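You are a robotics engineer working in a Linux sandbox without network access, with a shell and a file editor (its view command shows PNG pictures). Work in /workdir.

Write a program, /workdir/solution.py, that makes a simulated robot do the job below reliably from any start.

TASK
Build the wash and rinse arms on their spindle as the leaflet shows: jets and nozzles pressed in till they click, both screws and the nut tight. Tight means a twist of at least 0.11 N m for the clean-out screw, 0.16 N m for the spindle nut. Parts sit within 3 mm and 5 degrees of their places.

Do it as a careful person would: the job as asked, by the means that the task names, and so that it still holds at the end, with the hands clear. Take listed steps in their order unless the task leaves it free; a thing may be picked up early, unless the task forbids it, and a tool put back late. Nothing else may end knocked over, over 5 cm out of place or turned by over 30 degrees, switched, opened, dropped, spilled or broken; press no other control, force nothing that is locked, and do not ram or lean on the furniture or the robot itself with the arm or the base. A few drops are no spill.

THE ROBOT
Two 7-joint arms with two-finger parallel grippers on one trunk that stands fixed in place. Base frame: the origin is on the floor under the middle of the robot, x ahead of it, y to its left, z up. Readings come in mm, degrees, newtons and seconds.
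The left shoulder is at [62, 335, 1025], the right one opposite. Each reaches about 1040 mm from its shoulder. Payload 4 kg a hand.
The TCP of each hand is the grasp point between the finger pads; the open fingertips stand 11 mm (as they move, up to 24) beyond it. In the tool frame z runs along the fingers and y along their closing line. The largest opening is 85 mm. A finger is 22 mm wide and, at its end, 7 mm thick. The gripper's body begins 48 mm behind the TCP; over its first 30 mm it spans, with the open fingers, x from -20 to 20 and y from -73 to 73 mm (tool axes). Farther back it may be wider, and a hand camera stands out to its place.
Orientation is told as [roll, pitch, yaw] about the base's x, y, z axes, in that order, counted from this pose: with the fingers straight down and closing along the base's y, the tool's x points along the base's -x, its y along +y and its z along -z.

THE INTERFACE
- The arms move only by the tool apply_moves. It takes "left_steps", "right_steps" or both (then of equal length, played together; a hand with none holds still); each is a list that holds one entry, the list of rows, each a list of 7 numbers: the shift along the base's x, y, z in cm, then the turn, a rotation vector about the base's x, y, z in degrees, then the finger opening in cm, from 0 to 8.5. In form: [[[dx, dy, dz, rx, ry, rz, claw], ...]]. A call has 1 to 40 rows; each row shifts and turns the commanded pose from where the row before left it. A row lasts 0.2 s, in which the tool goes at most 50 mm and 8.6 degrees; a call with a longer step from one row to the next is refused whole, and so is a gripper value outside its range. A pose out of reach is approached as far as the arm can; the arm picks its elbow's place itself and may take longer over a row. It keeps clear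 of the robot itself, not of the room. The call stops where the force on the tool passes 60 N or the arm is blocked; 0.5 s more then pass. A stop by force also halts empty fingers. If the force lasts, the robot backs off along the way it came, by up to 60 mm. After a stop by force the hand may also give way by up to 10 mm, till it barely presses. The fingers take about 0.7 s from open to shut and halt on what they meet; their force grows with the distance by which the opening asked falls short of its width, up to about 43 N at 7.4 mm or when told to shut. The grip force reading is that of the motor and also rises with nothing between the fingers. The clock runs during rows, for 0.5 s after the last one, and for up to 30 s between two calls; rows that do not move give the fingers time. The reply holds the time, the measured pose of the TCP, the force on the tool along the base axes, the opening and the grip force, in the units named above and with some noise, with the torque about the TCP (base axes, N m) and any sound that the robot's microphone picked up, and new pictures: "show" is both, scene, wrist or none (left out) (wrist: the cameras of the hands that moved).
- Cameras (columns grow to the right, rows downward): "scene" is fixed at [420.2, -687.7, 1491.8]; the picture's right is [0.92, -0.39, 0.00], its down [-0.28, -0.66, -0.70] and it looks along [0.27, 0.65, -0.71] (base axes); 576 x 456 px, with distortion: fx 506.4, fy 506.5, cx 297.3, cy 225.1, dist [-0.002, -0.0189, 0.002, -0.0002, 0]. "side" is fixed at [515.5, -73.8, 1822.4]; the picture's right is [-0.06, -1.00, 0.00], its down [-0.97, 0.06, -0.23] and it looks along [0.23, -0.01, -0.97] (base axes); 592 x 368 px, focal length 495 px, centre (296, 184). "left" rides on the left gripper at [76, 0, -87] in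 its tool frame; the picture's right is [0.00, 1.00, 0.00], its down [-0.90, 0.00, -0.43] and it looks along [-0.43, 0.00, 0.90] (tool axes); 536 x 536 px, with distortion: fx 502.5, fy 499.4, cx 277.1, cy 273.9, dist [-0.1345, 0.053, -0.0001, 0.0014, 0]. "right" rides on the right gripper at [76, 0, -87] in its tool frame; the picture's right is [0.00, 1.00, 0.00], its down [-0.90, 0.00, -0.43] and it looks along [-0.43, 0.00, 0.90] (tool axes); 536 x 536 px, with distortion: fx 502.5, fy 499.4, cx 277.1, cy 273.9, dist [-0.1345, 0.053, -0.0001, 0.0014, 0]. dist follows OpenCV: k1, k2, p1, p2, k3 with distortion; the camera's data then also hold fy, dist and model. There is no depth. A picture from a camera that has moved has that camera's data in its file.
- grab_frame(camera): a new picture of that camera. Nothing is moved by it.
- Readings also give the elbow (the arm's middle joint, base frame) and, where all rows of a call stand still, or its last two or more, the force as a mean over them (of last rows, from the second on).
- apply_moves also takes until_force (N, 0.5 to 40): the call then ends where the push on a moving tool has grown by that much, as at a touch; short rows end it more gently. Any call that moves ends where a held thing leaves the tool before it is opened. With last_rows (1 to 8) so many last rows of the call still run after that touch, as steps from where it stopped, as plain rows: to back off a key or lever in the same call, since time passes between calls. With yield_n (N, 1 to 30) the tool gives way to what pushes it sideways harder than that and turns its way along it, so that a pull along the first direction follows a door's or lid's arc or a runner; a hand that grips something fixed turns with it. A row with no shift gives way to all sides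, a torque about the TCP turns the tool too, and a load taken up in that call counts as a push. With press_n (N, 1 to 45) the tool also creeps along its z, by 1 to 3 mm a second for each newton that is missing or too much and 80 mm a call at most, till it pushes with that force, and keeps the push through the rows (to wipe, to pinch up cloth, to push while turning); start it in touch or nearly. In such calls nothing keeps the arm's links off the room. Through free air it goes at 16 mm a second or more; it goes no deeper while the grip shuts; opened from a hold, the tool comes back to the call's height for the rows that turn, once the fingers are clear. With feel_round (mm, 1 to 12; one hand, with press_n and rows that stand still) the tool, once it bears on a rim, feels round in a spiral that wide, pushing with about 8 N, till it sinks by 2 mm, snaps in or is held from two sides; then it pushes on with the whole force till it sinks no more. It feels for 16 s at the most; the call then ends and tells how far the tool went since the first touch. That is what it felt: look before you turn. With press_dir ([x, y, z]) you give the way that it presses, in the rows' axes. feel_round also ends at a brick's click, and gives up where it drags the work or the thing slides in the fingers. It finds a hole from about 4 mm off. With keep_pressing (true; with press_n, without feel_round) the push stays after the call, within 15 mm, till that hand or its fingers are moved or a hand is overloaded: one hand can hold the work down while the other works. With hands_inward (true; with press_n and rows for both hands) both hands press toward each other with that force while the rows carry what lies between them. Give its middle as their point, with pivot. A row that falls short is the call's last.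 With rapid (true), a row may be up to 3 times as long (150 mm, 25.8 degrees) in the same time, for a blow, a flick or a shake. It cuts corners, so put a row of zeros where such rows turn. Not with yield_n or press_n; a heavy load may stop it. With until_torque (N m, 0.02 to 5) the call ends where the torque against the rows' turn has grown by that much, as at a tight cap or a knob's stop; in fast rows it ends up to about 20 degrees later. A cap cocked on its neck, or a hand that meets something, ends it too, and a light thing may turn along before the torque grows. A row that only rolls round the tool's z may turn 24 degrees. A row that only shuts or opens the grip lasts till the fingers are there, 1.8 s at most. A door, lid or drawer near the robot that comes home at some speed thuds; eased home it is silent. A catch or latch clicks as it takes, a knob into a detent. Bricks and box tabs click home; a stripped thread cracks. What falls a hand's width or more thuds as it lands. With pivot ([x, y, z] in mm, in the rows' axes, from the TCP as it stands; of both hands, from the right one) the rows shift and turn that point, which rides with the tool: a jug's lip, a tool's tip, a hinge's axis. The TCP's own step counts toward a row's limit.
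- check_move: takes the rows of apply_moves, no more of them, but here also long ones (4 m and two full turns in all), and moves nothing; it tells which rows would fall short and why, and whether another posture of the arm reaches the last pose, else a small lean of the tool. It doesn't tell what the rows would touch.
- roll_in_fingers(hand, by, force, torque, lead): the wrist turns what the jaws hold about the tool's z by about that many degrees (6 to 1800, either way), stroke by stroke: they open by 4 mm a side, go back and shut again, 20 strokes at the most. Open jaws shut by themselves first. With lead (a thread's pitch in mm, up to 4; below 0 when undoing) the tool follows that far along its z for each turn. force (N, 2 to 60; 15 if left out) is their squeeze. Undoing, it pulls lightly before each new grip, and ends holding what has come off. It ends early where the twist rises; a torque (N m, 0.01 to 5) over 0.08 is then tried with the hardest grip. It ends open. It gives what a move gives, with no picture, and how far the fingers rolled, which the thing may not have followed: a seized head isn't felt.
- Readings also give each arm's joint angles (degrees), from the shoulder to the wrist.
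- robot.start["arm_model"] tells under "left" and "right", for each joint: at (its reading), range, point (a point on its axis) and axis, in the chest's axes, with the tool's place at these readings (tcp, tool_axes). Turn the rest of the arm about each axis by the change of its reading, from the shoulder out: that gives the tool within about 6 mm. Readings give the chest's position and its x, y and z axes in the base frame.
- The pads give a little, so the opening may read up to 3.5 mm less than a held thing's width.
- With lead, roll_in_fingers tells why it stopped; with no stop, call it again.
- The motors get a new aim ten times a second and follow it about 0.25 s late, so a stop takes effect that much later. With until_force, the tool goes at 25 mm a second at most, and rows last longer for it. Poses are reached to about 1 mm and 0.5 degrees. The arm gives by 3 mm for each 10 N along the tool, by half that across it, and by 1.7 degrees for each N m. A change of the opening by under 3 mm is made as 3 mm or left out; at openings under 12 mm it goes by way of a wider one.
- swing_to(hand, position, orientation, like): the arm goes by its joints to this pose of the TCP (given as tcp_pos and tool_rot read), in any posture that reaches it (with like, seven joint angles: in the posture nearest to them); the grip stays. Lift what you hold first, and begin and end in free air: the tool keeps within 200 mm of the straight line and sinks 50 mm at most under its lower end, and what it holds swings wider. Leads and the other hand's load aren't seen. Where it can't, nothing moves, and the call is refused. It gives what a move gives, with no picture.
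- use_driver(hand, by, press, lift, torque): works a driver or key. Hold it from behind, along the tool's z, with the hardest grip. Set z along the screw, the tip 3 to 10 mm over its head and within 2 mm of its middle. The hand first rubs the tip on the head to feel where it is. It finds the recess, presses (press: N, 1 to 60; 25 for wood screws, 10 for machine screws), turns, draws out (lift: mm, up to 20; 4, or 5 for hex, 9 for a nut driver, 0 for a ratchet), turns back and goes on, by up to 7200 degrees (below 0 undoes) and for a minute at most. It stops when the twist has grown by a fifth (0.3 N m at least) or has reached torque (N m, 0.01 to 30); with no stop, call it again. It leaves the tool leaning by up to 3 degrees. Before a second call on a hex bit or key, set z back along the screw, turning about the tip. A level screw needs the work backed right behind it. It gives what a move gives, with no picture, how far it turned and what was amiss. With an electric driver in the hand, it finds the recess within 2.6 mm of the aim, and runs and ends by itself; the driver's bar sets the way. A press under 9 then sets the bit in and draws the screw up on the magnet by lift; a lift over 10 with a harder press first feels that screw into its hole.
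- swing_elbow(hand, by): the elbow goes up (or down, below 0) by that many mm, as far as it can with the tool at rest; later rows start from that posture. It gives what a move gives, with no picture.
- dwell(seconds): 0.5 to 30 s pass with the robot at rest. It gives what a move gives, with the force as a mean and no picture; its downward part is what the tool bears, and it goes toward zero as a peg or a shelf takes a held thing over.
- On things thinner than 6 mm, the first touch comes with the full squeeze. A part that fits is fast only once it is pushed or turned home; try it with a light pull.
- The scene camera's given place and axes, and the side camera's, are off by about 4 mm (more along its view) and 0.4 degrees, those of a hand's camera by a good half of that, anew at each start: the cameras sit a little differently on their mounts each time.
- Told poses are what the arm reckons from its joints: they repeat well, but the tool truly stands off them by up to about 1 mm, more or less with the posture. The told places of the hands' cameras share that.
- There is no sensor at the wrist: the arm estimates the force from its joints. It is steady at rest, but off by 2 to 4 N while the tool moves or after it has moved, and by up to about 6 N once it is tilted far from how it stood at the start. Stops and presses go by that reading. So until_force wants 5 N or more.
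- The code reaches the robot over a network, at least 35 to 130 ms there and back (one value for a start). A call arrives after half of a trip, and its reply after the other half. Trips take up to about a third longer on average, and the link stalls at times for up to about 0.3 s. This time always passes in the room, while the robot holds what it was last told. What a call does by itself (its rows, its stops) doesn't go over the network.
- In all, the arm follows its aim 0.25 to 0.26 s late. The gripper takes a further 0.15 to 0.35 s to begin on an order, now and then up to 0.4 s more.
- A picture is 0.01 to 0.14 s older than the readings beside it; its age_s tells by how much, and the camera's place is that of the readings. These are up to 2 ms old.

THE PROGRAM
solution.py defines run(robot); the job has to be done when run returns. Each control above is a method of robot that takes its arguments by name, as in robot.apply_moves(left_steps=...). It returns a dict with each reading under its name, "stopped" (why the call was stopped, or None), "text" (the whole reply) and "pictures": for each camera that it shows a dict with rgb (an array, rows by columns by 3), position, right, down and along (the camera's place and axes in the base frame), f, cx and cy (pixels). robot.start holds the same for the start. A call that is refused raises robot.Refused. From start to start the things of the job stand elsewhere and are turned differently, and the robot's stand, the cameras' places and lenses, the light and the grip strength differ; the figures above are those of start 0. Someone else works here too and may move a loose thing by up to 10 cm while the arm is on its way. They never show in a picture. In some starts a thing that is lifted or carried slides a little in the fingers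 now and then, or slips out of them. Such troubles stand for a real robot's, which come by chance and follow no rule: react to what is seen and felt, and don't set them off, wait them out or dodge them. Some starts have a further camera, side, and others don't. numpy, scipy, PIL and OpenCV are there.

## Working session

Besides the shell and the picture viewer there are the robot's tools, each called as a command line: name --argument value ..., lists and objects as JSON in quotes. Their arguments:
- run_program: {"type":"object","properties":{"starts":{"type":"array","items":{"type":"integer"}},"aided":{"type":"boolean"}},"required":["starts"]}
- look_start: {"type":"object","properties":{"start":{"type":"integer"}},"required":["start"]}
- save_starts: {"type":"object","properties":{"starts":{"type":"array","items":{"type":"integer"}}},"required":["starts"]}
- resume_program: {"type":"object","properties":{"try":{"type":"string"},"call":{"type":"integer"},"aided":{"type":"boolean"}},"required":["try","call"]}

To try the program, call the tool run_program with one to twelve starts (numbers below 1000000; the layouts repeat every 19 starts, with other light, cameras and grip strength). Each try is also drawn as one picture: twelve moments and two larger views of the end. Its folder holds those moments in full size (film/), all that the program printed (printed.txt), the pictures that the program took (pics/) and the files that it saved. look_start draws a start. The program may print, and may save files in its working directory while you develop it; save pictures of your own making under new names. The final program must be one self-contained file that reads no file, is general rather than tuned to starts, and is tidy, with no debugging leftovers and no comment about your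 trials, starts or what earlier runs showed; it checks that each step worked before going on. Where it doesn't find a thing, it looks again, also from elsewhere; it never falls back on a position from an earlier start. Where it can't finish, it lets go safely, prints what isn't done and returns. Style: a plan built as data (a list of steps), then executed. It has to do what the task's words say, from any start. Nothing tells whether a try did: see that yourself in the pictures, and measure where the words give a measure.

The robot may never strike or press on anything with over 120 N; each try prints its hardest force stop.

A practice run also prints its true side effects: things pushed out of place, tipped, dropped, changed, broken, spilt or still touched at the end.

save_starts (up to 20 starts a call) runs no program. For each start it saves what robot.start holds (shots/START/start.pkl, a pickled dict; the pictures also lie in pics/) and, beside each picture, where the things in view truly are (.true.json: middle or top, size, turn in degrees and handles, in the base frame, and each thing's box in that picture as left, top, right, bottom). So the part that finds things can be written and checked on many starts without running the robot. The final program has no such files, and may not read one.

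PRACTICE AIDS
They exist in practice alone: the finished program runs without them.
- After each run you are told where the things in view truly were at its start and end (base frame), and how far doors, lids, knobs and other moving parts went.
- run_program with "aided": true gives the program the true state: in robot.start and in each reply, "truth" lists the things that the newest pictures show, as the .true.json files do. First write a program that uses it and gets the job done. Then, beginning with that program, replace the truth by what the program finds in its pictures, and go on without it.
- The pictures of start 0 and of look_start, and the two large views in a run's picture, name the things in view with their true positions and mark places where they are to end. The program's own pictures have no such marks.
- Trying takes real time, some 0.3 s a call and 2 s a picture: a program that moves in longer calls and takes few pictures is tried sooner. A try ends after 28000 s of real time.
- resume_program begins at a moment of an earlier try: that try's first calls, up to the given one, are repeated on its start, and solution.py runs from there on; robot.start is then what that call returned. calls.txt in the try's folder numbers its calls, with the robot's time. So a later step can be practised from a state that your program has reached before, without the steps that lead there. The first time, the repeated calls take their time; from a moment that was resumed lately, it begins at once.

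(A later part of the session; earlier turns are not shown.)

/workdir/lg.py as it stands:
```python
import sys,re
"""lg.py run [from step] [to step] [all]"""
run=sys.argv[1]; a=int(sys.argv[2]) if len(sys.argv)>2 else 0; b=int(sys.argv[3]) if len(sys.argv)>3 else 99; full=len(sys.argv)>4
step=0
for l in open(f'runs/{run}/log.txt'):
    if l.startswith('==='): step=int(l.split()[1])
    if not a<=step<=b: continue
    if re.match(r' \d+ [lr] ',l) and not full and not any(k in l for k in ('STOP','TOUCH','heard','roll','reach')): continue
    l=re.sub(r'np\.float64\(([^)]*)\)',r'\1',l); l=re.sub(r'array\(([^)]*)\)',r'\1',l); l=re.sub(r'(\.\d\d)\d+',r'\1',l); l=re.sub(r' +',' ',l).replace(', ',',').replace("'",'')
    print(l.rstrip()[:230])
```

```bash
cd /workdir; for s in 300 301 302 303 304 305 306 307; do echo "--- $s"; grep -E "TROUBLE" runs/030_start$s/log.txt | cut -c1-150; done; python lg.py 030_start307 4 6 | cut -c1-200
```

```text
--- 300
TROUBLE the arm spacer has slipped out of the fingers
TROUBLE the stand is not where it was
TROUBLE the stand is not to be seen
TROUBLE the stand is not where it was
TROUBLE the stand is not where it was
TROUBLE the stand is not where it was
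TROUBLE the stand is not where it was
--- 301
TROUBLE the spindle nut has slipped out of the fingers
--- 302
--- 303
--- 304
--- 305
TROUBLE the right hand did not get through (stopped in row 2 (right hand): the held thing left the tool; the commanded pose is now the measured one)
TROUBLE the rinse nozzle does not click
TROUBLE the rinse nozzle does not click
TROUBLE the rinse nozzle does not click
TROUBLE the rinse nozzle does not click
TROUBLE the rinse nozzle does not click
TROUBLE the rinse nozzle does not click
--- 306
TROUBLE the wash arm has slipped out of the fingers
TROUBLE the wash arm has slipped out of the fingers
TROUBLE the rinse arm has slipped out of the fingers
TROUBLE the rinse nozzle has slipped out of the fingers
TROUBLE the rinse nozzle is not to be found
TROUBLE the rinse nozzle is not to be found
TROUBLE the rinse nozzle is not to be found
TROUBLE the rinse nozzle is not to be found
TROUBLE the rinse nozzle is not to be found
--- 307
TROUBLE the wash arm does not go down the spindle
TROUBLE the wash arm does not go down the spindle
TROUBLE the wash arm does not go down the spindle
TROUBLE the wash arm does not go down the spindle
TROUBLE the wash arm does not go down the spindle
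TROUBLE the wash arm does not go down the spindle
=== 4 slide the bearing bush down the spindle call 30 t=54.2
find bearing bush [([657.0,286.8],0,0.6)]
near [657.51 287.45 782. ] 0.0 0.56 0.8
 TRUE bearing bush [657.0,287.0,765.0] -90.0 0 [748.0,782.0]
held bearing bush shift [0.48 0.25 0. ] 0.54 [657.7 288.3 828.2]
 TRUE bearing bush [658.0,288.0,810.0] -90.0 0 [793.0,827.0]
held bearing bush shift [-0.38 0.71 0. ] 0.55 [728.8 -84.5 945.6]
 TRUE bearing bush [729.0,-85.0,928.0] -123.0 0 [911.0,945.0]
spindle [728.3 -83.4 786. ] -83.9 0.41 [729.09 -84.29 900. ] 0.39
lowered 0.8
=== 5 see the bearing bush on its seat call 45 t=79.2
 TRUE bearing bush [729.0,-85.0,812.0] -123.0 0 [795.0,829.0]
 TRUE spindle stand [729.0,-85.0,820.0] -83.0 0 [740.0,900.0]
plate [729.3 -84.7 786. ] -83.7 0.42
seen bearing bush 0.43
=== 6 slide the wash arm down the spindle call 47 t=81.1
find wash arm [([809.2,232.4],90,0.42)]
near [811.96 232.8 781. ] 89.5 0.37 1.0
 TRUE wash arm [811.0,232.0,764.0] -90.0 0 [748.0,781.0]
held wash arm shift [-0.26 0.93 0. ] 0.44 [812.7 232.4 826.2]
 TRUE wash arm [812.0,232.0,809.0] -90.0 0 [793.0,826.0]
held wash arm shift [-1.47 0.96 0. ] 0.24 [728.3 -84.4 947.6]
 TRUE wash arm [728.0,-86.0,927.0] -57.0 0 [910.0,944.0]
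spindle [727.8 -82.8 786. ] -83.7 0.24 [728.99 -84.13 900. ] 0.48
 62 l 23 {until_force: 8} [725.6,-83.6,871.7] [0.1,35.0,147.9] F[1.4,0.4,-4.4] Tz0.08 w43.7 t106.8/119 TOUCH
 63 l 7 {until_force: 8} [725.7,-83.4,866.8] [0.0,35.4,147.9] F[1.1,-0.8,-1.9] Tz0.35 w43.7 t108.4/122 TOUCH
 64 l 6 {until_force: 8} [725.7,-83.5,866.8] [-0.1,35.3,147.8] F[1.8,0.2,-2.7] Tz0.24 w43.7 t109.8/125 TOUCH
lowered 28.0
 66 l 6 {until_force: 8} [725.4,-82.2,863.6] [0.6,35.9,147.3] F[4.4,-1.2,0.3] Tz-0.03 w42.8 t128.4/172 TOUCH
lowered 24.8
 67 l 3 {press_n: 6,press_dir: [0,0,-1],feel_round: 3} [727.1,-82.4,863.2] [0.8,34.8,146.2] F[2.6,-1.4,0.0] Tz0.22 w42.5 t142.3/210 the left tool went since the first touch: [1.6,-0.4,-0.3] STOP or is
 68 l 6 {until_force: 8} [727.0,-82.4,863.2] [0.7,34.8,146.2] F[1.2,-2.2,-1.5] Tz0.15 w42.5 t143.7/214 TOUCH
lowered 24.4
TROUBLE the wash arm does not go down the spindle
held wash arm shift [ 2.66 -1.24 0. ] 0.46 [730.6 -87.5 942.7]
 TRUE wash arm [729.0,-87.0,926.0] -48.0 6 [896.0,957.0]
spindle [728.2 -83.3 786. ] -81.9 0.25 [729.33 -84.59 900. ] 0.47
held wash arm shift [-0.1 -0.14 0. ] 0.49 [728.3 -84.8 942.9]
 TRUE wash arm [727.0,-85.0,927.0] -48.0 6 [897.0,957.0]
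spindle [728.1 -83.8 786. ] -84.1 0.27 [728.77 -84.42 900. ] 0.45
 79 l 23 {until_force: 8} [724.6,-81.3,863.1] [0.1,34.9,147.9] F[3.5,-3.2,-0.2] Tz0.22 w42.5 t176.1/290 TOUCH
 80 l 6 {until_force: 8} [724.7,-81.3,862.9] [0.1,35.0,147.9] F[3.0,-4.9,-1.0] Tz0.32 w42.5 t177.4/294 TOUCH
lowered 24.1
 82 l 6 {until_force: 8} [724.8,-83.3,862.4] [-1.2,34.1,148.2] F[2.1,-2.9,-0.5] Tz0.2 w42.5 t196.1/341 TOUCH
lowered 23.5
 83 l 3 {press_n: 6,press_dir: [0,0,-1],feel_round: 3} [726.0,-83.8,862.4] [-0.7,33.5,148.7] F[0.6,0.3,-2.7] Tz0.17 w42.5 t202.4/356 the left tool went since the first touch: [1.1,-0.1,0.1] STOP or is
 84 l 5 {until_force: 8} [725.9,-83.7,862.4] [-0.7,33.5,148.8] F[-0.6,0.2,-1.3] Tz0.12 w42.5 t203.7/359 TOUCH
lowered 23.4
TROUBLE the wash arm does not go down the spindle
held wash arm shift [-0.69 0.23 0. ] 0.46 [727.9 -84.6 944.7]
 TRUE wash arm [727.0,-85.0,929.0] -47.0 2 [907.0,950.0]
spindle [728.1 -83.6 786. ] -83.4 0.23 [728.93 -84.26 900. ] 0.47
 90 l 23 {until_force: 8} [724.5,-82.4,861.7] [0.0,35.5,147.7] F[3.4,-0.8,-2.5] Tz0.34 w42.5 t230.9/420 TOUCH
 91 l 5 {until_force: 8} [724.6,-82.4,861.7] [0.0,35.5,147.7] F[1.7,-0.9,-0.9] Tz0.27 w42.5 t232.2/424 TOUCH
lowered 22.9
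 92 l 3 {press_n: 6,press_dir: [0,0,-1],feel_round: 3} [725.9,-82.5,862.0] [0.6,34.6,148.0] F[1.4,-1.6,-0.3] Tz0.2 w42.5 t238.6/438 the left tool went since the first touch: [1.3,-0.1,0.1] STOP or is 
 93 l 5 {until_force: 8} [725.9,-82.5,862.0] [0.6,34.5,148.0] F[2.2,-0.6,-0.2] Tz-0.03 w42.5 t239.9/441 TOUCH
lowered 23.1
 95 l 5 {until_force: 8} [726.1,-81.7,861.5] [1.1,34.6,147.3] F[1.6,-2.0,0.4] Tz-0.05 w42.5 t258.3/483 TOUCH
lowered 22.6
TROUBLE the wash arm does not go down the spindle
held wash arm shift [ 0.35 -0.25 0. ] 0.48 [728.7 -84.3 944.4]
 TRUE wash arm [728.0,-84.0,929.0] -48.0 4 [902.0,956.0]
spindle [728.2 -83.9 786. ] -83.9 0.25 [728.83 -84.35 900. ] 0.46
 104 l 23 {until_force: 8} [723.9,-81.8,861.3] [-0.4,35.1,147.6] F[5.4,-3.0,2.4] Tz0.22 w42.5 t286.9/545 TOUCH
 105 l 5 {until_force: 8} [724.1,-81.8,861.0] [-0.3,35.3,147.6] F[5.8,-2.3,0.5] Tz0.03 w42.5 t288.3/548 TOUCH
lowered 22.2
 107 l 5 {until_force: 8} [724.8,-83.1,860.7] [-0.7,34.2,146.4] F[1.2,-0.5,-2.1] Tz0.14 w42.5 t306.6/591 TOUCH
lowered 21.8
 108 l 3 {press_n: 6,press_dir: [0,0,-1],feel_round: 3} [726.0,-83.0,860.5] [-0.4,33.6,146.5] F[2.1,-1.2,0.4] Tz0.19 w42.5 t312.9/607 the left tool went since the first touch: [0.8,0.0,0.0] STOP or is
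 109 l 5 {until_force: 8} [725.9,-82.9,860.6] [-0.4,33.5,146.5] F[1.1,-0.1,0.7] Tz0.23 w42.5 t314.3/610 TOUCH
lowered 21.6
 110 l 3 {press_n: 6,press_dir: [0,0,-1],feel_round: 3} [726.1,-82.9,860.5] [-0.3,33.0,146.4] F[-0.1,-1.3,-0.6] Tz0.18 w42.5 t320.6/625 the left tool went since the first touch: [0.2,0.0,0.0] STOP or 
TROUBLE the wash arm does not go down the spindle
held wash arm shift [-0.09 0.14 0. ] 0.47 [728.6 -84.4 944.8]
 TRUE wash arm [728.0,-85.0,928.0] -47.0 3 [904.0,952.0]
spindle [728.2 -83.4 786. ] -83.9 0.25 [728.83 -84.13 900. ] 0.45
 116 l 23 {until_force: 8} [724.5,-82.0,860.2] [-0.1,35.2,147.9] F[5.0,-3.9,-1.6] Tz0.29 w42.5 t330.7/641 TOUCH
 117 l 5 {until_force: 8} [724.5,-82.1,860.1] [-0.2,35.4,147.8] F[4.7,-3.8,-0.7] Tz0.38 w42.5 t332.0/643 TOUCH
lowered 21.3
 119 l 5 {until_force: 8} [724.7,-81.9,859.9] [0.0,35.1,147.7] F[6.4,-2.8,-1.0] Tz0.3 w42.5 t350.1/685 TOUCH
lowered 21.1
 121 l 5 {until_force: 8} [724.8,-82.8,859.5] [-0.3,34.5,147.1] F[1.5,0.4,0.9] Tz0.1 w42.5 t368.7/729 TOUCH
lowered 20.6
TROUBLE the wash arm does not go down the spindle
held wash arm shift [-0.14 0.1 0. ] 0.48 [728.5 -83.8 943.4]
 TRUE wash arm [727.0,-84.0,928.0] -47.0 4 [902.0,953.0]
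spindle [728.1 -83.5 786. ] -83.7 0.25 [728.93 -84.29 900. ] 0.46
 130 l 23 {until_force: 8} [724.6,-82.2,859.4] [0.1,35.3,147.9] F[2.3,-2.4,-0.8] Tz0.12 w42.5 t400.1/795 TOUCH
 131 l 5 {until_force: 8} [724.5,-82.2,859.3] [0.0,35.5,147.9] F[3.5,-2.7,0.4] Tz0.06 w42.5 t401.4/798 TOUCH
lowered 20.5
 132 l 3 {press_n: 6,press_dir: [0,0,-1],feel_round: 3} [724.5,-82.5,859.2] [-0.2,35.3,146.5] F[3.6,-1.0,-2.3] Tz0.23 w42.5 t417.2/834 the left tool went since the first touch: [-0.1,-0.2,-0.1] STOP o
 133 l 5 {until_force: 8} [724.9,-82.7,859.2] [-0.2,35.3,146.5] F[1.8,-0.6,-1.6] Tz0.3 w42.5 t418.6/836 TOUCH
lowered 20.4
 135 l 5 {until_force: 8} [724.6,-82.9,858.6] [-0.5,35.5,145.9] F[1.1,-0.8,-1.4] Tz0.4 w42.5 t437.2/877 TOUCH
lowered 19.8
 136 l 3 {press_n: 6,press_dir: [0,0,-1],feel_round: 3} [725.3,-83.1,858.8] [-0.2,35.0,146.0] F[2.0,-0.4,0.7] Tz0.21 w42.5 t443.8/893 the left tool went since the first touch: [0.5,0.1,0.1] STOP or is
TROUBLE the wash arm does not go down the spindle
 142 l 11 {until_force: 8} [810.3,237.5,827.9] [0.1,35.0,114.7] F[1.3,0.2,-1.6] Tz0.11 w42.5 t454.5/911 TOUCH
 143 l 10 {until_force: 8} [810.0,237.8,827.9] [0.1,35.1,114.7] F[-0.2,-0.7,-1.7] Tz0.09 w42.5 t455.8/914 TOUCH
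```

```bash
cd /workdir && python lg.py 030_start307 6 6 all | head -36 | cut -c1-200; for s in 300 301 302 303 304 305 306; do echo "-- $s"; python lg.py 030_start$s 6 6 all | grep -B7 -A0 "^lowered" | grep -E "until|lowered|TRUE|held" | cut -c1-160; done
```

```text
=== 6 slide the wash arm down the spindle call 47 t=81.1
 48 l 8 [589.5,245.0,1048.9] [0.4,34.8,-179.5] F[0.8,-2.0,0.3] Tz0.4 w84.9 t83.7/90
find wash arm [([809.2,232.4],90,0.42)]
 50 l 13 [807.8,237.1,821.2] [0.1,35.2,114.6] F[2.3,-1.8,0.8] Tz0.21 w53.9 t89.2/95
near [811.96 232.8 781. ] 89.5 0.37 1.0
 TRUE wash arm [811.0,232.0,764.0] -90.0 0 [748.0,781.0]
 52 l 1 [810.0,237.6,808.8] [0.0,35.1,114.6] F[-0.1,-2.0,0.8] Tz0.28 w53.9 t90.4/97
 53 l 5 {until_force: 9} [809.3,237.7,791.8] [0.1,35.1,114.7] F[0.7,-2.4,1.0] Tz0.15 w53.9 t92.1/98
 54 l 1 [809.6,237.6,792.8] [-0.3,34.9,114.4] F[1.9,-1.5,0.3] Tz0.05 w43.7 t93.8/101
 55 l 6 [809.6,236.8,837.0] [-0.3,34.8,114.4] F[2.5,-0.1,-4.0] Tz-0.02 w43.7 t95.7/104
held wash arm shift [-0.26 0.93 0. ] 0.44 [812.7 232.4 826.2]
 TRUE wash arm [812.0,232.0,809.0] -90.0 0 [793.0,826.0]
 57 l 13 [724.1,-84.0,958.4] [0.1,35.1,147.9] F[2.0,-0.5,-2.6] Tz0.0 w43.7 t99.2/109
held wash arm shift [-1.47 0.96 0. ] 0.24 [728.3 -84.4 947.6]
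 TRUE wash arm [728.0,-86.0,927.0] -57.0 0 [910.0,944.0]
spindle [727.8 -82.8 786. ] -83.7 0.24 [728.99 -84.13 900. ] 0.48
 59 l 2 [724.2,-82.1,944.2] [0.0,34.7,147.9] F[0.4,-0.7,-2.3] Tz0.28 w43.7 t100.7/112
 60 l 1 [725.3,-84.0,948.1] [0.1,35.1,147.9] F[0.3,-1.6,-2.4] Tz0.24 w43.7 t101.5/113
 61 l 1 [724.9,-83.4,947.9] [0.1,35.1,147.9] F[0.8,-0.6,-2.6] Tz0.11 w43.7 t102.4/114
 62 l 23 {until_force: 8} [725.6,-83.6,871.7] [0.1,35.0,147.9] F[1.4,0.4,-4.4] Tz0.08 w43.7 t106.8/119 TOUCH
 63 l 7 {until_force: 8} [725.7,-83.4,866.8] [0.0,35.4,147.9] F[1.1,-0.8,-1.9] Tz0.35 w43.7 t108.4/122 TOUCH
 64 l 6 {until_force: 8} [725.7,-83.5,866.8] [-0.1,35.3,147.8] F[1.8,0.2,-2.7] Tz0.24 w43.7 t109.8/125 TOUCH
lowered 28.0
 65 l 3 {press_n: 6,press_dir: [0,0,-1],feel_round: 3} [725.2,-81.4,864.4] [0.6,35.8,146.8] F[-1.0,-2.0,2.6] Tz0.28 w43.1 t127.1/169 the left tool went since the first touch: [-0.6,2.3,-2.5]
 66 l 6 {until_force: 8} [725.4,-82.2,863.6] [0.6,35.9,147.3] F[4.4,-1.2,0.3] Tz-0.03 w42.8 t128.4/172 TOUCH
lowered 24.8
 67 l 3 {press_n: 6,press_dir: [0,0,-1],feel_round: 3} [727.1,-82.4,863.2] [0.8,34.8,146.2] F[2.6,-1.4,0.0] Tz0.22 w42.5 t142.3/210 the left tool went since the first touch: [1.6,-0.4,-0.3] STOP or is
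 68 l 6 {until_force: 8} [727.0,-82.4,863.2] [0.7,34.8,146.2] F[1.2,-2.2,-1.5] Tz0.15 w42.5 t143.7/214 TOUCH
lowered 24.4
 69 l 3 {press_n: 6,press_dir: [0,0,-1],feel_round: 3} [725.5,-82.4,862.9] [0.6,36.1,145.6] F[1.2,1.3,2.8] Tz0.08 w42.5 t160.9/259 the left tool went since the first touch: [-1.4,0.1,-0.4]
 70 l 8 [724.9,-83.8,969.3] [0.8,35.8,145.6] F[2.2,-2.2,-4.3] Tz0.02 w42.5 t163.9/265
TROUBLE the wash arm does not go down the spindle
 71 l 1 [724.8,-84.6,953.5] [0.2,35.0,148.0] F[0.6,-2.0,-2.6] Tz0.27 w42.5 t165.5/268
held wash arm shift [ 2.66 -1.24 0. ] 0.46 [730.6 -87.5 942.7]
 TRUE wash arm [729.0,-87.0,926.0] -48.0 6 [896.0,957.0]
spindle [728.2 -83.3 786. ] -81.9 0.25 [729.33 -84.59 900. ] 0.47
-- 300
held wash arm shift [ 1.44 -0.12 0. ] 0.57 [765.9 -53.1 941.1]
 TRUE wash arm [765.0,-53.0,925.0] -54.0 0 [907.0,942.0]
 67 l 23 {until_force: 8} [759.5,-52.3,839.1] [0.0,34.7,151.3] F[0.7,0.1,-0.6] Tz0.06 w43.6 t108.9/127
lowered 0.1
-- 301
held wash arm shift [-0.31 0.21 0. ] 0.65 [732.4 -50.6 947.1]
 TRUE wash arm [733.0,-51.0,931.0] -55.0 0 [914.0,948.0]
 65 l 23 {until_force: 8} [729.0,-47.2,839.1] [-0.2,34.7,150.1] F[1.0,-1.1,1.0] Tz0.25 w43.5 t105.1/117 TOUCH
lowered -0.0
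-- 302
held wash arm shift [-1.57 -0.81 0. ] 0.56 [ 747.8 -111.9 947.7]
 TRUE wash arm [748.0,-112.0,930.0] 172.0 0 [913.0,947.0]
 63 l 23 {until_force: 8} [744.4,-109.1,839.6] [0.0,35.1,147.0] F[1.0,-2.2,0.1] Tz0.12 w43.7 t102.7/125
lowered 1.2
-- 303
held wash arm shift [-0.74 -0.47 0. ] 0.3 [713.7 -91.2 947.4]
 TRUE wash arm [713.0,-91.0,928.0] 172.0 0 [911.0,944.0]
 64 l 22 {until_force: 8} [711.0,-88.3,839.8] [0.0,35.1,147.3] F[-4.4,0.0,-1.4] Tz0.18 w43.5 t109.7/126 TOUCH
lowered 0.7
-- 304
 TRUE wash arm [719.0,-72.0,927.0] -57.0 1 [909.0,945.0]
 68 l 23 {until_force: 8} [716.3,-71.9,840.2] [0.1,35.3,148.2] F[-0.2,0.2,1.7] Tz-0.04 w43.5 t113.4/129
lowered 1.1
-- 305
 TRUE wash arm [752.0,-84.0,924.0] -51.0 1 [906.0,942.0]
 71 l 23 {until_force: 8} [747.0,-83.3,840.7] [-0.6,35.4,148.4] F[-0.9,-1.6,1.9] Tz0.3 w43.2 t106.8/128
lowered 1.4
-- 306
held wash arm shift [ 0.08 -0.54 0. ] 0.58 [712.6 -84.3 947.9]
 TRUE wash arm [713.0,-84.0,932.0] -58.0 0 [914.0,950.0]
 83 l 23 {until_force: 8} [707.7,-79.3,838.9] [-0.2,35.0,147.2] F[-0.1,2.3,-0.6] Tz0.17 w43.6 t134.0/152
lowered -0.3
```

```bash
cd /workdir && python lg.py 030_start305 25 26 all | cut -c1-220 | awk 'NR>45' | head -90
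```

```text
held rinse nozzle shift [-0.55 -0.26 0. ] 0.49 [ 737.9 -148.2 921.3]
 TRUE rinse nozzle [702.0,15.0,871.0] 102.0 4 [860.0,881.0]
hole [752.7 -85.5 875. ] -243.3 0.33 [ 778.76 -136.44 872. ] [0. 0.9 0. ] 0.41
 TRUE rinse arm [752.0,-86.0,863.0] 117.0 2 [847.0,880.0]
 451 r 3 [779.2,-135.5,929.3] [-0.1,20.2,-164.7] F[0.8,-0.7,-1.6] Tz0.05 w13.9 t853.4/1432
 452 r 4 [779.8,-136.5,911.2] [-0.1,20.2,-164.7] F[1.4,-0.4,-0.2] Tz0.01 w13.9 t854.9/1436
 453 r 1 [779.6,-136.2,911.5] [0.3,19.8,-164.5] F[2.3,-0.9,-0.8] Tz0.03 w13.9 t855.6/1438
miss [-0.06 -0.27 23.21]
 454 r 5 [780.0,-136.0,906.6] [0.4,20.1,-164.6] F[2.4,-1.8,4.0] Tz0.03 w13.9 t857.2/1443
entered 1.2 [ 0.4 -0.1 18.3] [ 2.4 -1.8 4. ]
 TRUE rinse nozzle [701.0,14.0,872.0] 102.0 3 [862.0,883.0]
 TRUE rinse arm [752.0,-85.0,863.0] 117.0 1 [849.0,878.0]
 456 r 3 {press_n: 9,press_dir: [0,0,-1],feel_round: 2} [779.9,-136.1,901.2] [0.0,20.4,-163.9] F[3.6,1.1,6.4] Tz-0.09 w13.9 t874.0/1522 the right tool went since the first touch: [-0.3,-0.2,-5.4]
felt -4.2 [ 0.4 -0.1 12.9] [3.6 1.1 6.4]
 457 r 1 [779.9,-136.4,901.0] [-0.2,20.4,-164.2] F[1.6,1.1,9.1] Tz0.02 w13.9 t874.8/1526
 458 r 1 [780.2,-136.6,900.5] [-0.2,20.5,-164.3] F[-0.6,0.1,14.0] Tz0.01 w13.9 t875.5/1529
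 459 r 1 [779.8,-136.8,899.0] [-0.2,21.0,-164.4] F[2.0,2.2,16.1] Tz-0.03 w13.9 t876.3/1532 heard: snap
pressed True [ 2. 2.2 16.1] [-0. 0.2 -1.3]
 460 r 2 [779.7,-136.7,899.3] [0.0,20.3,-164.3] F[3.1,0.5,6.5] Tz-0.03 w13.9 t877.3/1536
 TRUE rinse nozzle [702.0,14.0,876.0] 102.0 3 [865.0,886.0]
 TRUE rinse arm [752.0,-86.0,863.0] 117.0 1 [850.0,876.0]
 462 r 1 [779.5,-136.4,898.5] [0.1,20.4,-164.3] F[1.1,-0.6,-0.7] Tz-0.01 w23.6 t879.0/1545
 463 r 3 [778.1,-138.1,915.8] [0.1,19.7,-164.2] F[0.9,-1.1,-1.5] Tz0.07 w23.6 t880.1/1549
 TRUE rinse nozzle [702.0,15.0,874.0] 102.0 3 [864.0,884.0]
 TRUE rinse arm [753.0,-85.0,863.0] 117.0 0 [851.0,875.0]
CLICKED True
=== 26 press a rinse nozzle into the rinse arm till it clicks call 464 t=880.1
 465 r 10 [600.1,-344.6,1029.6] [0.2,35.2,-180.0] F[2.2,-0.6,-1.5] Tz-0.02 w85.2 t883.0/1560
find rinse nozzle [([662.7,-314.4],0,0.55)]
 467 r 7 [665.2,-314.0,823.9] [0.0,20.3,180.0] F[2.3,-0.7,-0.6] Tz0.05 w24.0 t885.2/1569
near [ 660.35 -314.37 768. ] 0.0 0.51 0.95
 TRUE rinse nozzle [702.0,15.0,873.0] 102.0 3 [863.0,883.0]
 469 r 2 [660.7,-314.6,798.7] [0.0,20.0,180.0] F[2.2,-1.0,0.3] Tz0.11 w24.0 t886.3/1574
 470 r 4 {until_force: 9} [660.6,-314.6,784.3] [0.0,20.1,180.0] F[1.6,-0.5,-0.2] Tz-0.03 w24.0 t887.7/1579
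 471 r 1 [660.5,-314.5,784.1] [0.0,20.1,-180.0] F[1.8,-0.5,0.0] Tz-0.03 w13.9 t889.0/1584
 472 r 6 [661.7,-314.8,829.8] [0.0,20.1,179.9] F[1.6,-1.7,-0.9] Tz0.11 w13.9 t890.8/1591
held rinse nozzle shift [-0.64 -0.16 0. ] 0.49 [ 660.8 -315. 813.5]
 TRUE rinse nozzle [702.0,15.0,873.0] 102.0 3 [862.0,883.0]
 474 r 11 [762.5,-194.2,937.8] [-0.2,20.3,-168.5] F[1.0,-0.5,0.0] Tz0.09 w13.9 t893.6/1603
held rinse nozzle shift [-0.03 0.17 0. ] 0.52 [ 761.6 -194.3 921.5]
 TRUE rinse nozzle [702.0,15.0,873.0] 102.0 3 [862.0,883.0]
hole [752.5 -84.7 875. ] -243.0 0.47 [ 803.65 -184.73 872. ] [ 0.2 -0.2 0. ] 0.42
 TRUE rinse arm [753.0,-85.0,863.0] 117.0 1 [849.0,877.0]
 476 r 3 [804.4,-184.4,929.6] [-0.1,20.2,-168.5] F[1.0,-0.3,-0.7] Tz-0.07 w13.9 t895.2/1609
 477 r 4 [804.2,-184.5,911.6] [0.3,19.8,-168.3] F[2.0,-0.3,-0.8] Tz0.0 w13.9 t896.5/1614
 478 r 1 [804.3,-184.4,911.7] [0.3,19.8,-168.4] F[2.0,-0.4,-0.7] Tz0.01 w13.9 t897.3/1616
 479 r 1 [805.1,-184.8,910.5] [-0.2,20.1,-168.5] F[1.3,-0.6,0.1] Tz0.01 w13.9 t898.0/1618
 480 r 1 [804.0,-184.5,910.4] [-0.1,20.1,-168.5] F[1.3,-1.1,0.0] Tz0.07 w13.9 t898.8/1621
miss [-0.56 0.08 22.1 ]
 481 r 5 [804.5,-184.5,906.8] [-0.1,20.3,-168.5] F[0.0,-1.2,4.2] Tz0.14 w13.9 t900.4/1627
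entered 2.2 [-0. 0.1 18.5] [ 0. -1.2 4.2]
 TRUE rinse nozzle [701.0,14.0,874.0] 102.0 3 [863.0,884.0]
 TRUE rinse arm [753.0,-86.0,863.0] 117.0 0 [850.0,876.0]
 483 r 3 {press_n: 9,press_dir: [0,0,-1],feel_round: 2} [804.6,-184.9,902.0] [-0.3,20.4,-167.8] F[1.0,2.2,6.9] Tz-0.03 w13.9 t917.2/1697 the right tool went since the first touch: [-0.2,-0.5,-4.4]
felt -2.6 [ 0.1 -0.3 13.7] [1. 2.2 6.9]
 484 r 1 [804.8,-185.0,901.6] [-0.5,20.3,-168.7] F[-0.2,2.5,11.5] Tz0.03 w13.9 t918.0/1700
 485 r 1 [804.3,-184.9,900.4] [-0.6,20.5,-168.8] F[-0.1,3.0,13.6] Tz0.01 w13.9 t918.8/1703
 486 r 1 [804.5,-184.7,900.3] [-0.5,20.7,-168.7] F[-1.4,2.7,18.0] Tz0.03 w13.9 t919.5/1706
 487 r 1 [804.8,-184.6,900.0] [-0.6,20.9,-168.7] F[-2.4,3.0,21.7] Tz0.04 w13.9 t920.3/1709
 488 r 1 [804.6,-184.9,898.8] [-0.6,21.3,-168.8] F[-0.3,3.7,22.2] Tz0.01 w13.9 t921.0/1713
 489 r 1 [804.5,-184.8,895.0] [-0.7,21.4,-168.7] F[0.1,4.3,23.5] Tz0.05 w13.9 t921.8/1716
 490 r 1 [805.1,-184.7,892.7] [-0.8,21.4,-168.8] F[-0.9,3.7,25.0] Tz-0.06 w13.9 t922.6/1719
 491 r 1 [804.4,-184.9,892.7] [-0.9,21.8,-168.9] F[1.7,4.1,28.0] Tz-0.03 w13.9 t923.3/1722
pressed False [ 1.7 4.1 28. ] [-0.2 0.9 -7.6]
 492 r 4 [804.9,-185.0,893.4] [-0.6,20.3,-168.8] F[2.0,2.0,6.2] Tz0.01 w13.9 t924.7/1729
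 TRUE rinse nozzle [702.0,14.0,878.0] 102.0 3 [868.0,889.0]
 TRUE rinse arm [753.0,-86.0,863.0] 117.0 2 [847.0,879.0]
held rinse nozzle shift [-2.06 -0.1 0. ] 0.43 [ 802. -185.5 877.1]
 TRUE rinse nozzle [702.0,14.0,878.0] 102.0 3 [868.0,889.0]
 495 r 1 [804.4,-184.6,896.5] [-0.5,20.4,-168.8] F[2.6,0.6,0.5] Tz-0.01 w24.0 t926.9/1742
 496 r 3 [803.0,-188.3,908.1] [-0.1,19.8,-168.7] F[2.1,-1.1,-1.2] Tz0.03 w24.5 t928.1/1747
 497 r 2 [808.7,-184.2,924.8] [-0.2,15.2,-168.6] F[1.6,-0.5,-0.4] Tz-0.15 w0.0 t929.2/1751
 498 r 9 [810.1,-185.5,913.0] [-0.2,15.6,-168.7] F[1.2,-1.2,5.7] Tz-0.06 w0.0 t931.5/1760
 499 r 1 [809.2,-185.9,912.2] [0.0,15.7,-169.0] F[3.5,-2.2,7.2] Tz-0.07 w0.0 t932.3/1763
 500 r 1 [808.6,-185.8,910.5] [0.1,15.8,-169.0] F[3.3,-2.2,9.1] Tz0.0 w0.0 t933.1/1766
 501 r 1 [808.8,-185.5,909.4] [0.2,16.0,-168.9] F[4.0,-2.7,11.9] Tz0.05 w0.0 t933.8/1769
 502 r 1 [809.3,-185.0,909.1] [0.2,16.2,-168.9] F[3.3,-2.8,15.6] Tz0.03 w0.0 t934.6/1772
 503 r 1 [808.8,-185.2,908.9] [0.2,16.6,-169.0] F[6.5,-2.8,18.5] Tz0.08 w0.0 t935.3/1775
 504 r 1 [808.9,-185.0,908.3] [0.2,16.9,-169.0] F[6.9,-2.0,21.4] Tz0.07 w0.0 t936.1/1778
 505 r 1 [809.2,-185.2,907.9] [0.1,17.2,-169.0] F[6.8,-1.3,24.2] Tz0.05 w0.0 t936.9/1781
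 506 r 1 [809.2,-185.3,907.8] [0.1,17.4,-169.0] F[6.4,-1.9,28.3] Tz0.09 w0.0 t937.6/1785
 507 r 10 {press_n: 45,press_dir: [-0.3,0.0,-1.0]} [809.4,-186.1,907.5] [0.1,18.7,-169.1] F[1.0,-1.3,2.3] Tz0.12 w0.0 t940.7/1797 STOP hand): the arm was blocked; the commanded pose is
pressed False [ 1. -1.3 2.3] [ 2.7 -1. -3. ]
 508 r 1 [810.4,-186.0,907.6] [0.2,18.7,-169.1] F[0.9,-1.4,1.7] Tz0.03 w0.0 t941.5/1800
 509 r 3 [810.4,-185.0,936.5] [0.2,18.7,-169.0] F[1.6,-0.4,-1.4] Tz-0.02 w0.0 t942.6/1804
 TRUE rinse nozzle [704.0,15.0,879.0] 101.0 3 [868.0,889.0]
 TRUE rinse arm [752.0,-86.0,863.0] 115.0 2 [847.0,880.0]
CLICKED False
TROUBLE the rinse nozzle does not click
 511 r 2 [808.5,-184.5,923.9] [0.1,14.9,-169.1] F[1.7,-0.3,0.0] Tz-0.04 w0.0 t943.7/1809
```

```bash
cd /workdir && grep -n "press_n.: 45" runs/030_start30*/log.txt | cut -c1-330; python lg.py 030_start305 26 26 all | cut -c1-220 | awk 'NR>62' | head -50
```

```text
runs/030_start301/log.txt:654: 434 r 10 {'press_n': 45, 'press_dir': [-0.2, 0.1, -1.0]} [788.6, -149.5, 905.5] [0.5, 17.9, -165.8] F[-0.3, -2.0, 1.5] Tz0.02 w0.0 t851.1/1430 heard: snap STOP hand): the arm was blocked; the commanded pose is 
runs/030_start302/log.txt:637: 417 r 10 {'press_n': 45, 'press_dir': [-0.2, 0.1, -1.0]} [806.0, -213.8, 905.7] [0.3, 17.9, -170.8] F[0.8, -1.0, 4.2] Tz0.29 w0.0 t793.3/1350 heard: snap STOP hand): the arm was blocked; the commanded pose is 
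runs/030_start305/log.txt:769: 507 r 10 {'press_n': 45, 'press_dir': [-0.3, 0.0, -1.0]} [809.4, -186.1, 907.5] [0.1, 18.7, -169.1] F[1.0, -1.3, 2.3] Tz0.12 w0.0 t940.7/1797  STOP hand): the arm was blocked; the commanded pose is 
runs/030_start305/log.txt:786: 520 r 10 {'press_n': 45, 'press_dir': [-0.2, -0.0, -1.0]} [808.7, -184.8, 907.7] [0.1, 18.1, -169.3] F[0.6, -0.2, 3.5] Tz0.03 w0.0 t954.5/1852  STOP hand): the arm was blocked; the commanded pose is 
runs/030_start305/log.txt:803: 533 r 10 {'press_n': 45, 'press_dir': [-0.2, -0.1, -1.0]} [808.5, -184.8, 907.7] [-0.2, 18.3, -169.4] F[0.3, -0.9, 4.0] Tz-0.02 w0.0 t968.9/1914  STOP hand): the arm was blocked; the commanded pose is 
runs/030_start305/log.txt:820: 546 r 10 {'press_n': 45, 'press_dir': [-0.2, -0.1, -1.0]} [808.4, -185.2, 908.0] [-0.4, 18.1, -169.6] F[0.2, -0.8, 2.4] Tz0.01 w0.0 t984.4/1978  STOP hand): the arm was blocked; the commanded pose is 
runs/030_start305/log.txt:837: 559 r 10 {'press_n': 45, 'press_dir': [-0.2, -0.1, -1.0]} [808.2, -185.3, 908.0] [-0.6, 18.4, -169.7] F[0.5, -0.2, 2.9] Tz-0.02 w0.0 t998.3/2032  STOP hand): the arm was blocked; the commanded pose is 
runs/030_start305/log.txt:854: 572 r 10 {'press_n': 45, 'press_dir': [-0.2, -0.1, -1.0]} [808.1, -185.6, 907.8] [-0.6, 18.2, -169.8] F[0.5, -0.8, 2.3] Tz0.03 w0.0 t1012.2/2082  STOP hand): the arm was blocked; the commanded pose is 
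TROUBLE the rinse nozzle does not click
 511 r 2 [808.5,-184.5,923.9] [0.1,14.9,-169.1] F[1.7,-0.3,0.0] Tz-0.04 w0.0 t943.7/1809
 512 r 9 [809.0,-184.8,908.0] [0.1,15.0,-169.1] F[2.5,1.2,1.5] Tz-0.1 w0.0 t946.0/1818
 513 r 1 [809.1,-184.8,907.8] [0.2,15.3,-169.2] F[2.2,-0.1,5.6] Tz-0.03 w0.0 t946.8/1820
 514 r 1 [808.6,-185.0,907.6] [0.1,15.6,-169.2] F[4.2,0.2,7.8] Tz0.0 w0.0 t947.5/1823
 515 r 1 [808.8,-184.8,907.6] [0.2,15.7,-169.2] F[3.0,-0.5,12.0] Tz0.06 w0.0 t948.3/1826
 516 r 1 [809.0,-184.7,907.5] [0.1,15.9,-169.2] F[2.2,0.0,15.4] Tz0.08 w0.0 t949.1/1829
 517 r 1 [808.6,-184.9,907.5] [0.2,16.3,-169.3] F[4.3,-0.2,19.2] Tz0.05 w0.0 t949.9/1832
 518 r 1 [808.5,-184.6,907.4] [0.2,16.5,-169.2] F[3.4,-0.2,22.9] Tz0.01 w0.0 t950.6/1835
 519 r 1 [808.6,-184.5,907.3] [0.1,16.7,-169.2] F[2.3,0.0,26.7] Tz0.11 w0.0 t951.4/1838
 520 r 10 {press_n: 45,press_dir: [-0.2,-0.0,-1.0]} [808.7,-184.8,907.7] [0.1,18.1,-169.3] F[0.6,-0.2,3.5] Tz0.03 w0.0 t954.5/1852 STOP hand): the arm was blocked; the commanded pose is
pressed False [ 0.6 -0.2 3.5] [ 1.7 0.2 -2.8]
 521 r 1 [808.7,-184.9,907.6] [0.1,18.1,-169.3] F[1.1,-0.4,2.7] Tz0.02 w0.0 t955.2/1855
 522 r 3 [809.2,-185.2,937.3] [0.1,18.2,-169.3] F[3.5,0.4,-1.9] Tz-0.09 w0.0 t956.4/1859
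 TRUE rinse nozzle [704.0,15.0,879.0] 101.0 3 [869.0,889.0]
 TRUE rinse arm [752.0,-86.0,863.0] 116.0 2 [847.0,880.0]
CLICKED False
TROUBLE the rinse nozzle does not click
 524 r 2 [808.0,-184.2,922.6] [0.1,15.1,-169.3] F[2.4,0.0,-0.2] Tz0.01 w0.0 t957.4/1864
 525 r 9 [809.3,-184.8,908.1] [0.1,15.2,-169.4] F[0.2,0.8,2.6] Tz-0.04 w0.0 t960.5/1877
 526 r 1 [808.4,-184.9,907.8] [0.1,15.6,-169.5] F[2.5,0.0,5.5] Tz-0.04 w0.0 t961.3/1880
 527 r 1 [808.5,-184.8,907.6] [0.1,15.8,-169.4] F[1.2,-0.7,9.4] Tz0.02 w0.0 t962.1/1883
 528 r 1 [808.3,-184.8,907.6] [0.1,16.1,-169.5] F[2.4,-0.3,11.7] Tz0.04 w0.0 t962.8/1886
 529 r 1 [808.5,-184.7,907.5] [0.1,16.2,-169.5] F[1.7,-0.6,16.0] Tz0.08 w0.0 t963.6/1888
 530 r 1 [808.2,-184.8,907.5] [0.0,16.6,-169.6] F[3.2,0.2,19.0] Tz-0.02 w0.0 t964.3/1891
 531 r 1 [808.2,-184.8,907.4] [0.0,16.8,-169.5] F[2.2,-0.3,23.2] Tz-0.05 w0.0 t965.1/1894
 532 r 1 [808.2,-184.8,907.3] [-0.1,17.0,-169.5] F[2.3,0.5,27.2] Tz-0.02 w0.0 t965.9/1898
 533 r 10 {press_n: 45,press_dir: [-0.2,-0.1,-1.0]} [808.5,-184.8,907.7] [-0.2,18.3,-169.4] F[0.3,-0.9,4.0] Tz-0.02 w0.0 t968.9/1914 STOP hand): the arm was blocked; the commanded pose is
pressed False [ 0.3 -0.9 4. ] [ 1.6 0.4 -2.8]
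 534 r 1 [809.3,-185.0,907.6] [-0.2,18.3,-169.5] F[1.5,-0.5,1.9] Tz-0.01 w0.0 t969.7/1917
 535 r 3 [809.9,-185.8,938.2] [-0.1,18.3,-169.5] F[1.7,-0.9,-0.5] Tz-0.02 w0.0 t971.6/1924
 TRUE rinse nozzle [704.0,15.0,879.0] 101.0 3 [868.0,889.0]
 TRUE rinse arm [752.0,-86.0,863.0] 116.0 2 [847.0,880.0]
CLICKED False
TROUBLE the rinse nozzle does not click
 537 r 2 [809.2,-184.9,924.1] [0.0,14.7,-169.5] F[1.8,-0.7,-0.2] Tz-0.01 w0.0 t972.9/1931
 538 r 9 [809.0,-184.7,908.1] [0.0,14.9,-169.5] F[3.5,-1.2,2.0] Tz0.01 w0.0 t976.0/1943
 539 r 1 [809.0,-184.7,907.9] [-0.1,15.0,-169.4] F[3.0,-0.7,5.6] Tz0.03 w0.0 t976.8/1945
 540 r 1 [809.1,-184.6,907.6] [-0.1,15.2,-169.4] F[1.7,-0.6,8.7] Tz0.05 w0.0 t977.5/1949
 541 r 1 [808.5,-184.9,907.6] [-0.2,15.6,-169.6] F[2.9,0.5,12.5] Tz-0.01 w0.0 t978.3/1951
 542 r 1 [808.4,-184.9,907.7] [-0.2,15.8,-169.5] F[2.0,1.1,16.2] Tz-0.07 w0.0 t979.1/1955
 543 r 1 [808.6,-184.8,907.7] [-0.2,16.1,-169.5] F[1.5,0.3,20.0] Tz0.05 w0.0 t979.8/1958
 544 r 1 [808.5,-184.8,907.6] [-0.2,16.3,-169.6] F[1.5,1.0,23.5] Tz0.08 w0.0 t980.6/1961
 545 r 1 [808.4,-184.8,907.6] [-0.3,16.8,-169.6] F[1.6,0.4,26.6] Tz0.16 w0.0 t981.3/1964
 546 r 10 {press_n: 45,press_dir: [-0.2,-0.1,-1.0]} [808.4,-185.2,908.0] [-0.4,18.1,-169.6] F[0.2,-0.8,2.4] Tz0.01 w0.0 t984.4/1978 STOP hand): the arm was blocked; the commanded pose is
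pressed False [ 0.2 -0.8 2.4] [ 1.4 0.1 -2.5]
 547 r 1 [809.7,-185.1,907.5] [-0.4,18.1,-169.6] F[0.6,-1.5,2.2] Tz0.04 w0.0 t985.2/1981
 548 r 3 [809.3,-185.2,936.9] [-0.4,18.2,-169.6] F[1.7,0.2,-1.0] Tz-0.1 w0.0 t986.3/1985
 TRUE rinse nozzle [704.0,15.0,879.0] 101.0 3 [869.0,889.0]
 TRUE rinse arm [753.0,-86.0,863.0] 116.0 2 [847.0,880.0]
```

```bash
cd /workdir && for s in 300 301 302 303 304 305 306; do echo "-- $s"; grep -E "^===|^pressed" runs/030_start$s/log.txt | awk '/^===/{n=$2} /^pressed/{printf "%s:%s %s | ", n, $2, $0}' | sed 's/pressed \(True\|False\)//g; s/  */ /g' | cut -c1-1200; echo; done
```

```text
-- 300
12:True [-3.6 -0.4 15.7] [-0.5 -0.2 -2.5] | 13:True [-0.3 1.3 11.7] [-0.4 0. -5.7] | 14:True [-0.3 1. 9.5] [-0.2 0.3 -8.3] | 15:True [ 2.4 1.9 27.8] [ 0.7 0.4 -2. ] | 16:True [-1.3 -0.1 14. ] [-0.2 -0.1 -4.3] | 17:True [-1.7 -0.8 20.4] [-0.4 -0.3 -7.4] | 22:True [ 0.6 2.8 13.9] [-0.2 0.4 -1.6] | 23:True [-1.3 3. 17.1] [-0.2 0.9 -5.8] | 25:False [-2.4 -1.7 27.2] [-0.7 -0.2 -6.1] | 25:True [ 3.4 -2.8 27.8] [ 1.9 -0.6 -3.6] | 26:False [-1.9 1.5 26.8] [-0.4 0.4 -8.4] | 26:True [ 0.1 -1. 17. ] [-0.8 -0.2 -6.2] | 

-- 301
12:True [-4. -2.2 21.7] [-0.6 -0.4 -2.8] | 13:True [-2.6 -1.2 6.2] [-1.1 -0.2 -5.1] | 14:True [-4.4 -2.9 25.3] [ -1.4 -1. -10.4] | 15:False [-0.3 -0.3 0. ] [0.4 0.5 0.9] | 15:True [-6.4 -3.8 20.6] [-1. -0.8 -2.8] | 16:True [-3.7 -1.6 4.6] [-0.6 0.4 -2.7] | 17:True [-3.4 -1.3 17.9] [-0.9 0.2 -6.6] | 22:True [ 0.1 1.7 21.3] [-0.3 0.1 -2.8] | 23:False [-2.4 0.9 26. ] [-0.3 0.4 -7.8] | 23:True [-0.3 -2. 1.5] [-0. -1.8 -5. ] | 25:True [ 0.3 -0.7 21.9] [-0.1 -0.2 -2.9] | 26:True [-0.5 2.6 20.5] [-0.3 0.5 -7.2] | 

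-- 302
12:True [-1. -0.7 14.6] [-0.7 0.2 -2.2] | 13:True [-4. -0.5 19.5] [-1.2 0. -5.3] | 14:True [-4.1 0.2 16.3] [-1.3 0.6 -7.5] | 15:True [ 2.4 1.7 12. ] [ 0. 0.6 -2.4] | 16:True [-1.3 0.1 23.4] [-0.6 -0.4 -5.1] | 17:True [-4.6 -2.2 13.2] [-1.2 0. -8.2] | 22:False [-0.4 2.2 26. ] [-0.1 0.7 1.2] | 22:True [-0.5 -2.5 23.9] [-0.4 -0.5 -2.6] | 23:False [-0.2 2.3 29.3] [-0.3 0.4 -7.3] | 23:True [ 0.8 -1. 4.2] [ 0.7 -1.9 -4.8] | 25:False [ 0.7 -1.2 27.5] [0.4 0. 0.7] | 25:True [ 2.6 -3.9 28.1] [ 0.1 -0.7 -1.7] | 26:True [ 1. 3.2 19.1] [-0.1 0.3 -4.7] | 

-- 303
12:True [-3.5 -1.6 14.3] [-0.9 -0.1 -2.2] | 13:False [-6.7 -3.1 29.4] [-1.4 -0.1 -5.4] | 13:True [-2.4 -1.4 26.9] [-1.1 0.1 -6. ] | 14:True [-1.9 -1.5 22.1] [-1.1 -0.1 -9.1] | 15:True [-1.6 -0.9 22. ] [-0.7 0.5 -2.9] | 16:True [-3.8 0.6 15.3] [-1.3 -0.4 -5.9] | 17:True [-3.5 -0.2 17.6] [-1.3 -0.3 -9.2] | 22:True [-0.3 0. 22.6] [-0.1 -0.3 -3.8] | 23:True [-0.3 -0.9 13.8] [-0.3 0. -4. ] | 25:False [ 2.8 -0.6 26.1] [ 0.3 -0.2 -3. ] | 25:True [ 0.4 -5.9 24.9] [-0.3 -0.7 -0.5] | 26:True [ 1.8 -1. 20.1] [ 0.1 -0.4 -4.7] | 

-- 304
12:True [-1.6 -1.2 24.9] [-0.2 -0.2 -2.2] | 13:True [-3.8 -2.6 24.9] [-0.8 -0. -5.3] | 14:True [ 0. -0.2 20.9] [ -0. 0.6 -10.6] | 15:True [ 2.9 0.8 15.8] [ 1.2 0.2 -1.9] | 16:True [-1. -2.3 22.5] [-0.6 0.1 -4.8] | 17:True [ 0.4 -0.8 23. ] [-0.1 -0.1 -7.5] | 22:True [ 0.5 0.2 16. ] [ 0.2 0.1 -1.8] | 23:False [ 0.3 0.4 28.7] [ 0.1 0.3 -6.9] | 23:True [-0.1 -1.6 23.3] [-1.8 -1. -5.2] | 25:False [ 1.7 -0.1 26.2] [-0. -0. -4.6] | 25:True [ 0.9 -6.5 18.7] [-1.5 -1.4 -0.4] | 26:True [ 0.4 0.8 23.2] [ 0. 0.1 -6.6] | 

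-- 305
12:True [-2.1 -1.6 11.7] [-1.6 -1.5 -4.3] | 13:True [-7.1 -4.2 28.7] [-1.8 -0.4 -6.3] | 14:True [-1.2 -3.2 27.8] [ -1.1 -0.2 -10.1] | 15:True [-0.6 -2.2 22.7] [-0.4 0. -2.3] | 16:True [ 0.4 -0.9 8.4] [-1.1 0.2 -4.1] | 17:True [-4.1 -1.4 25.4] [-1.3 -0.5 -8.1] | 22:True [-0.6 2.6 18.9] [-0.7 0.6 -2.1] | 23:True [ 1.9 2.5 22.5] [-0.3 0.4 -8.1] | 25:True [ 2. 2.2 16.1] [-0. 0.2 -1.3] | 26:False [ 1.7 4.1 28. ] [-0.2 0.9 -7.6] | 26:False [ 1. -1.3 2.3] [ 2.7 -1. -3. ] | 26:False [ 0.6 -0.2 3.5] [ 1.7 0.2 -2.8] | 26:False [ 0.3 -0.9 4. ] [ 1.6 0.4 -2.8] | 26:False [ 0.2 -0.8 2.4] [ 1.4 0.1 -2.5] | 26:False [ 0.5 -0.2 2.9] [ 1.3 0.1 -2.5] | 26:False [ 0.5 -0.8 2.3] [ 1.1 -0.2 -2.7] | 

-- 306
12:True [-1.7 -1.6 17.3] [-0.5 -0.2 -2.4] | 13:True [-1.6 -0.4 14.9] [-0.1 0.1 -4.9] | 14:True [-2.6 -0.1 18.4] [-0.7 -0.9 -8.5] | 15:True [-1. 1.1 13.9] [ 0.6 -0.1 -1. ] | 16:True [-2.3 -2.9 6.8] [-0.1 -0.2 -3.6] | 17:True [-3.8 -1.6 27.1] [ -1.2 -0.2 -10.4] | 22:True [-2.5 1.7 19.3] [-0.4 0.5 -1.9] | 23:True [-3. 4.3 22.4] [-0.9 1. -4.9] | 25:True [-3.2 -2.5 7.8] [0.5 1.2 0.8] | 
```

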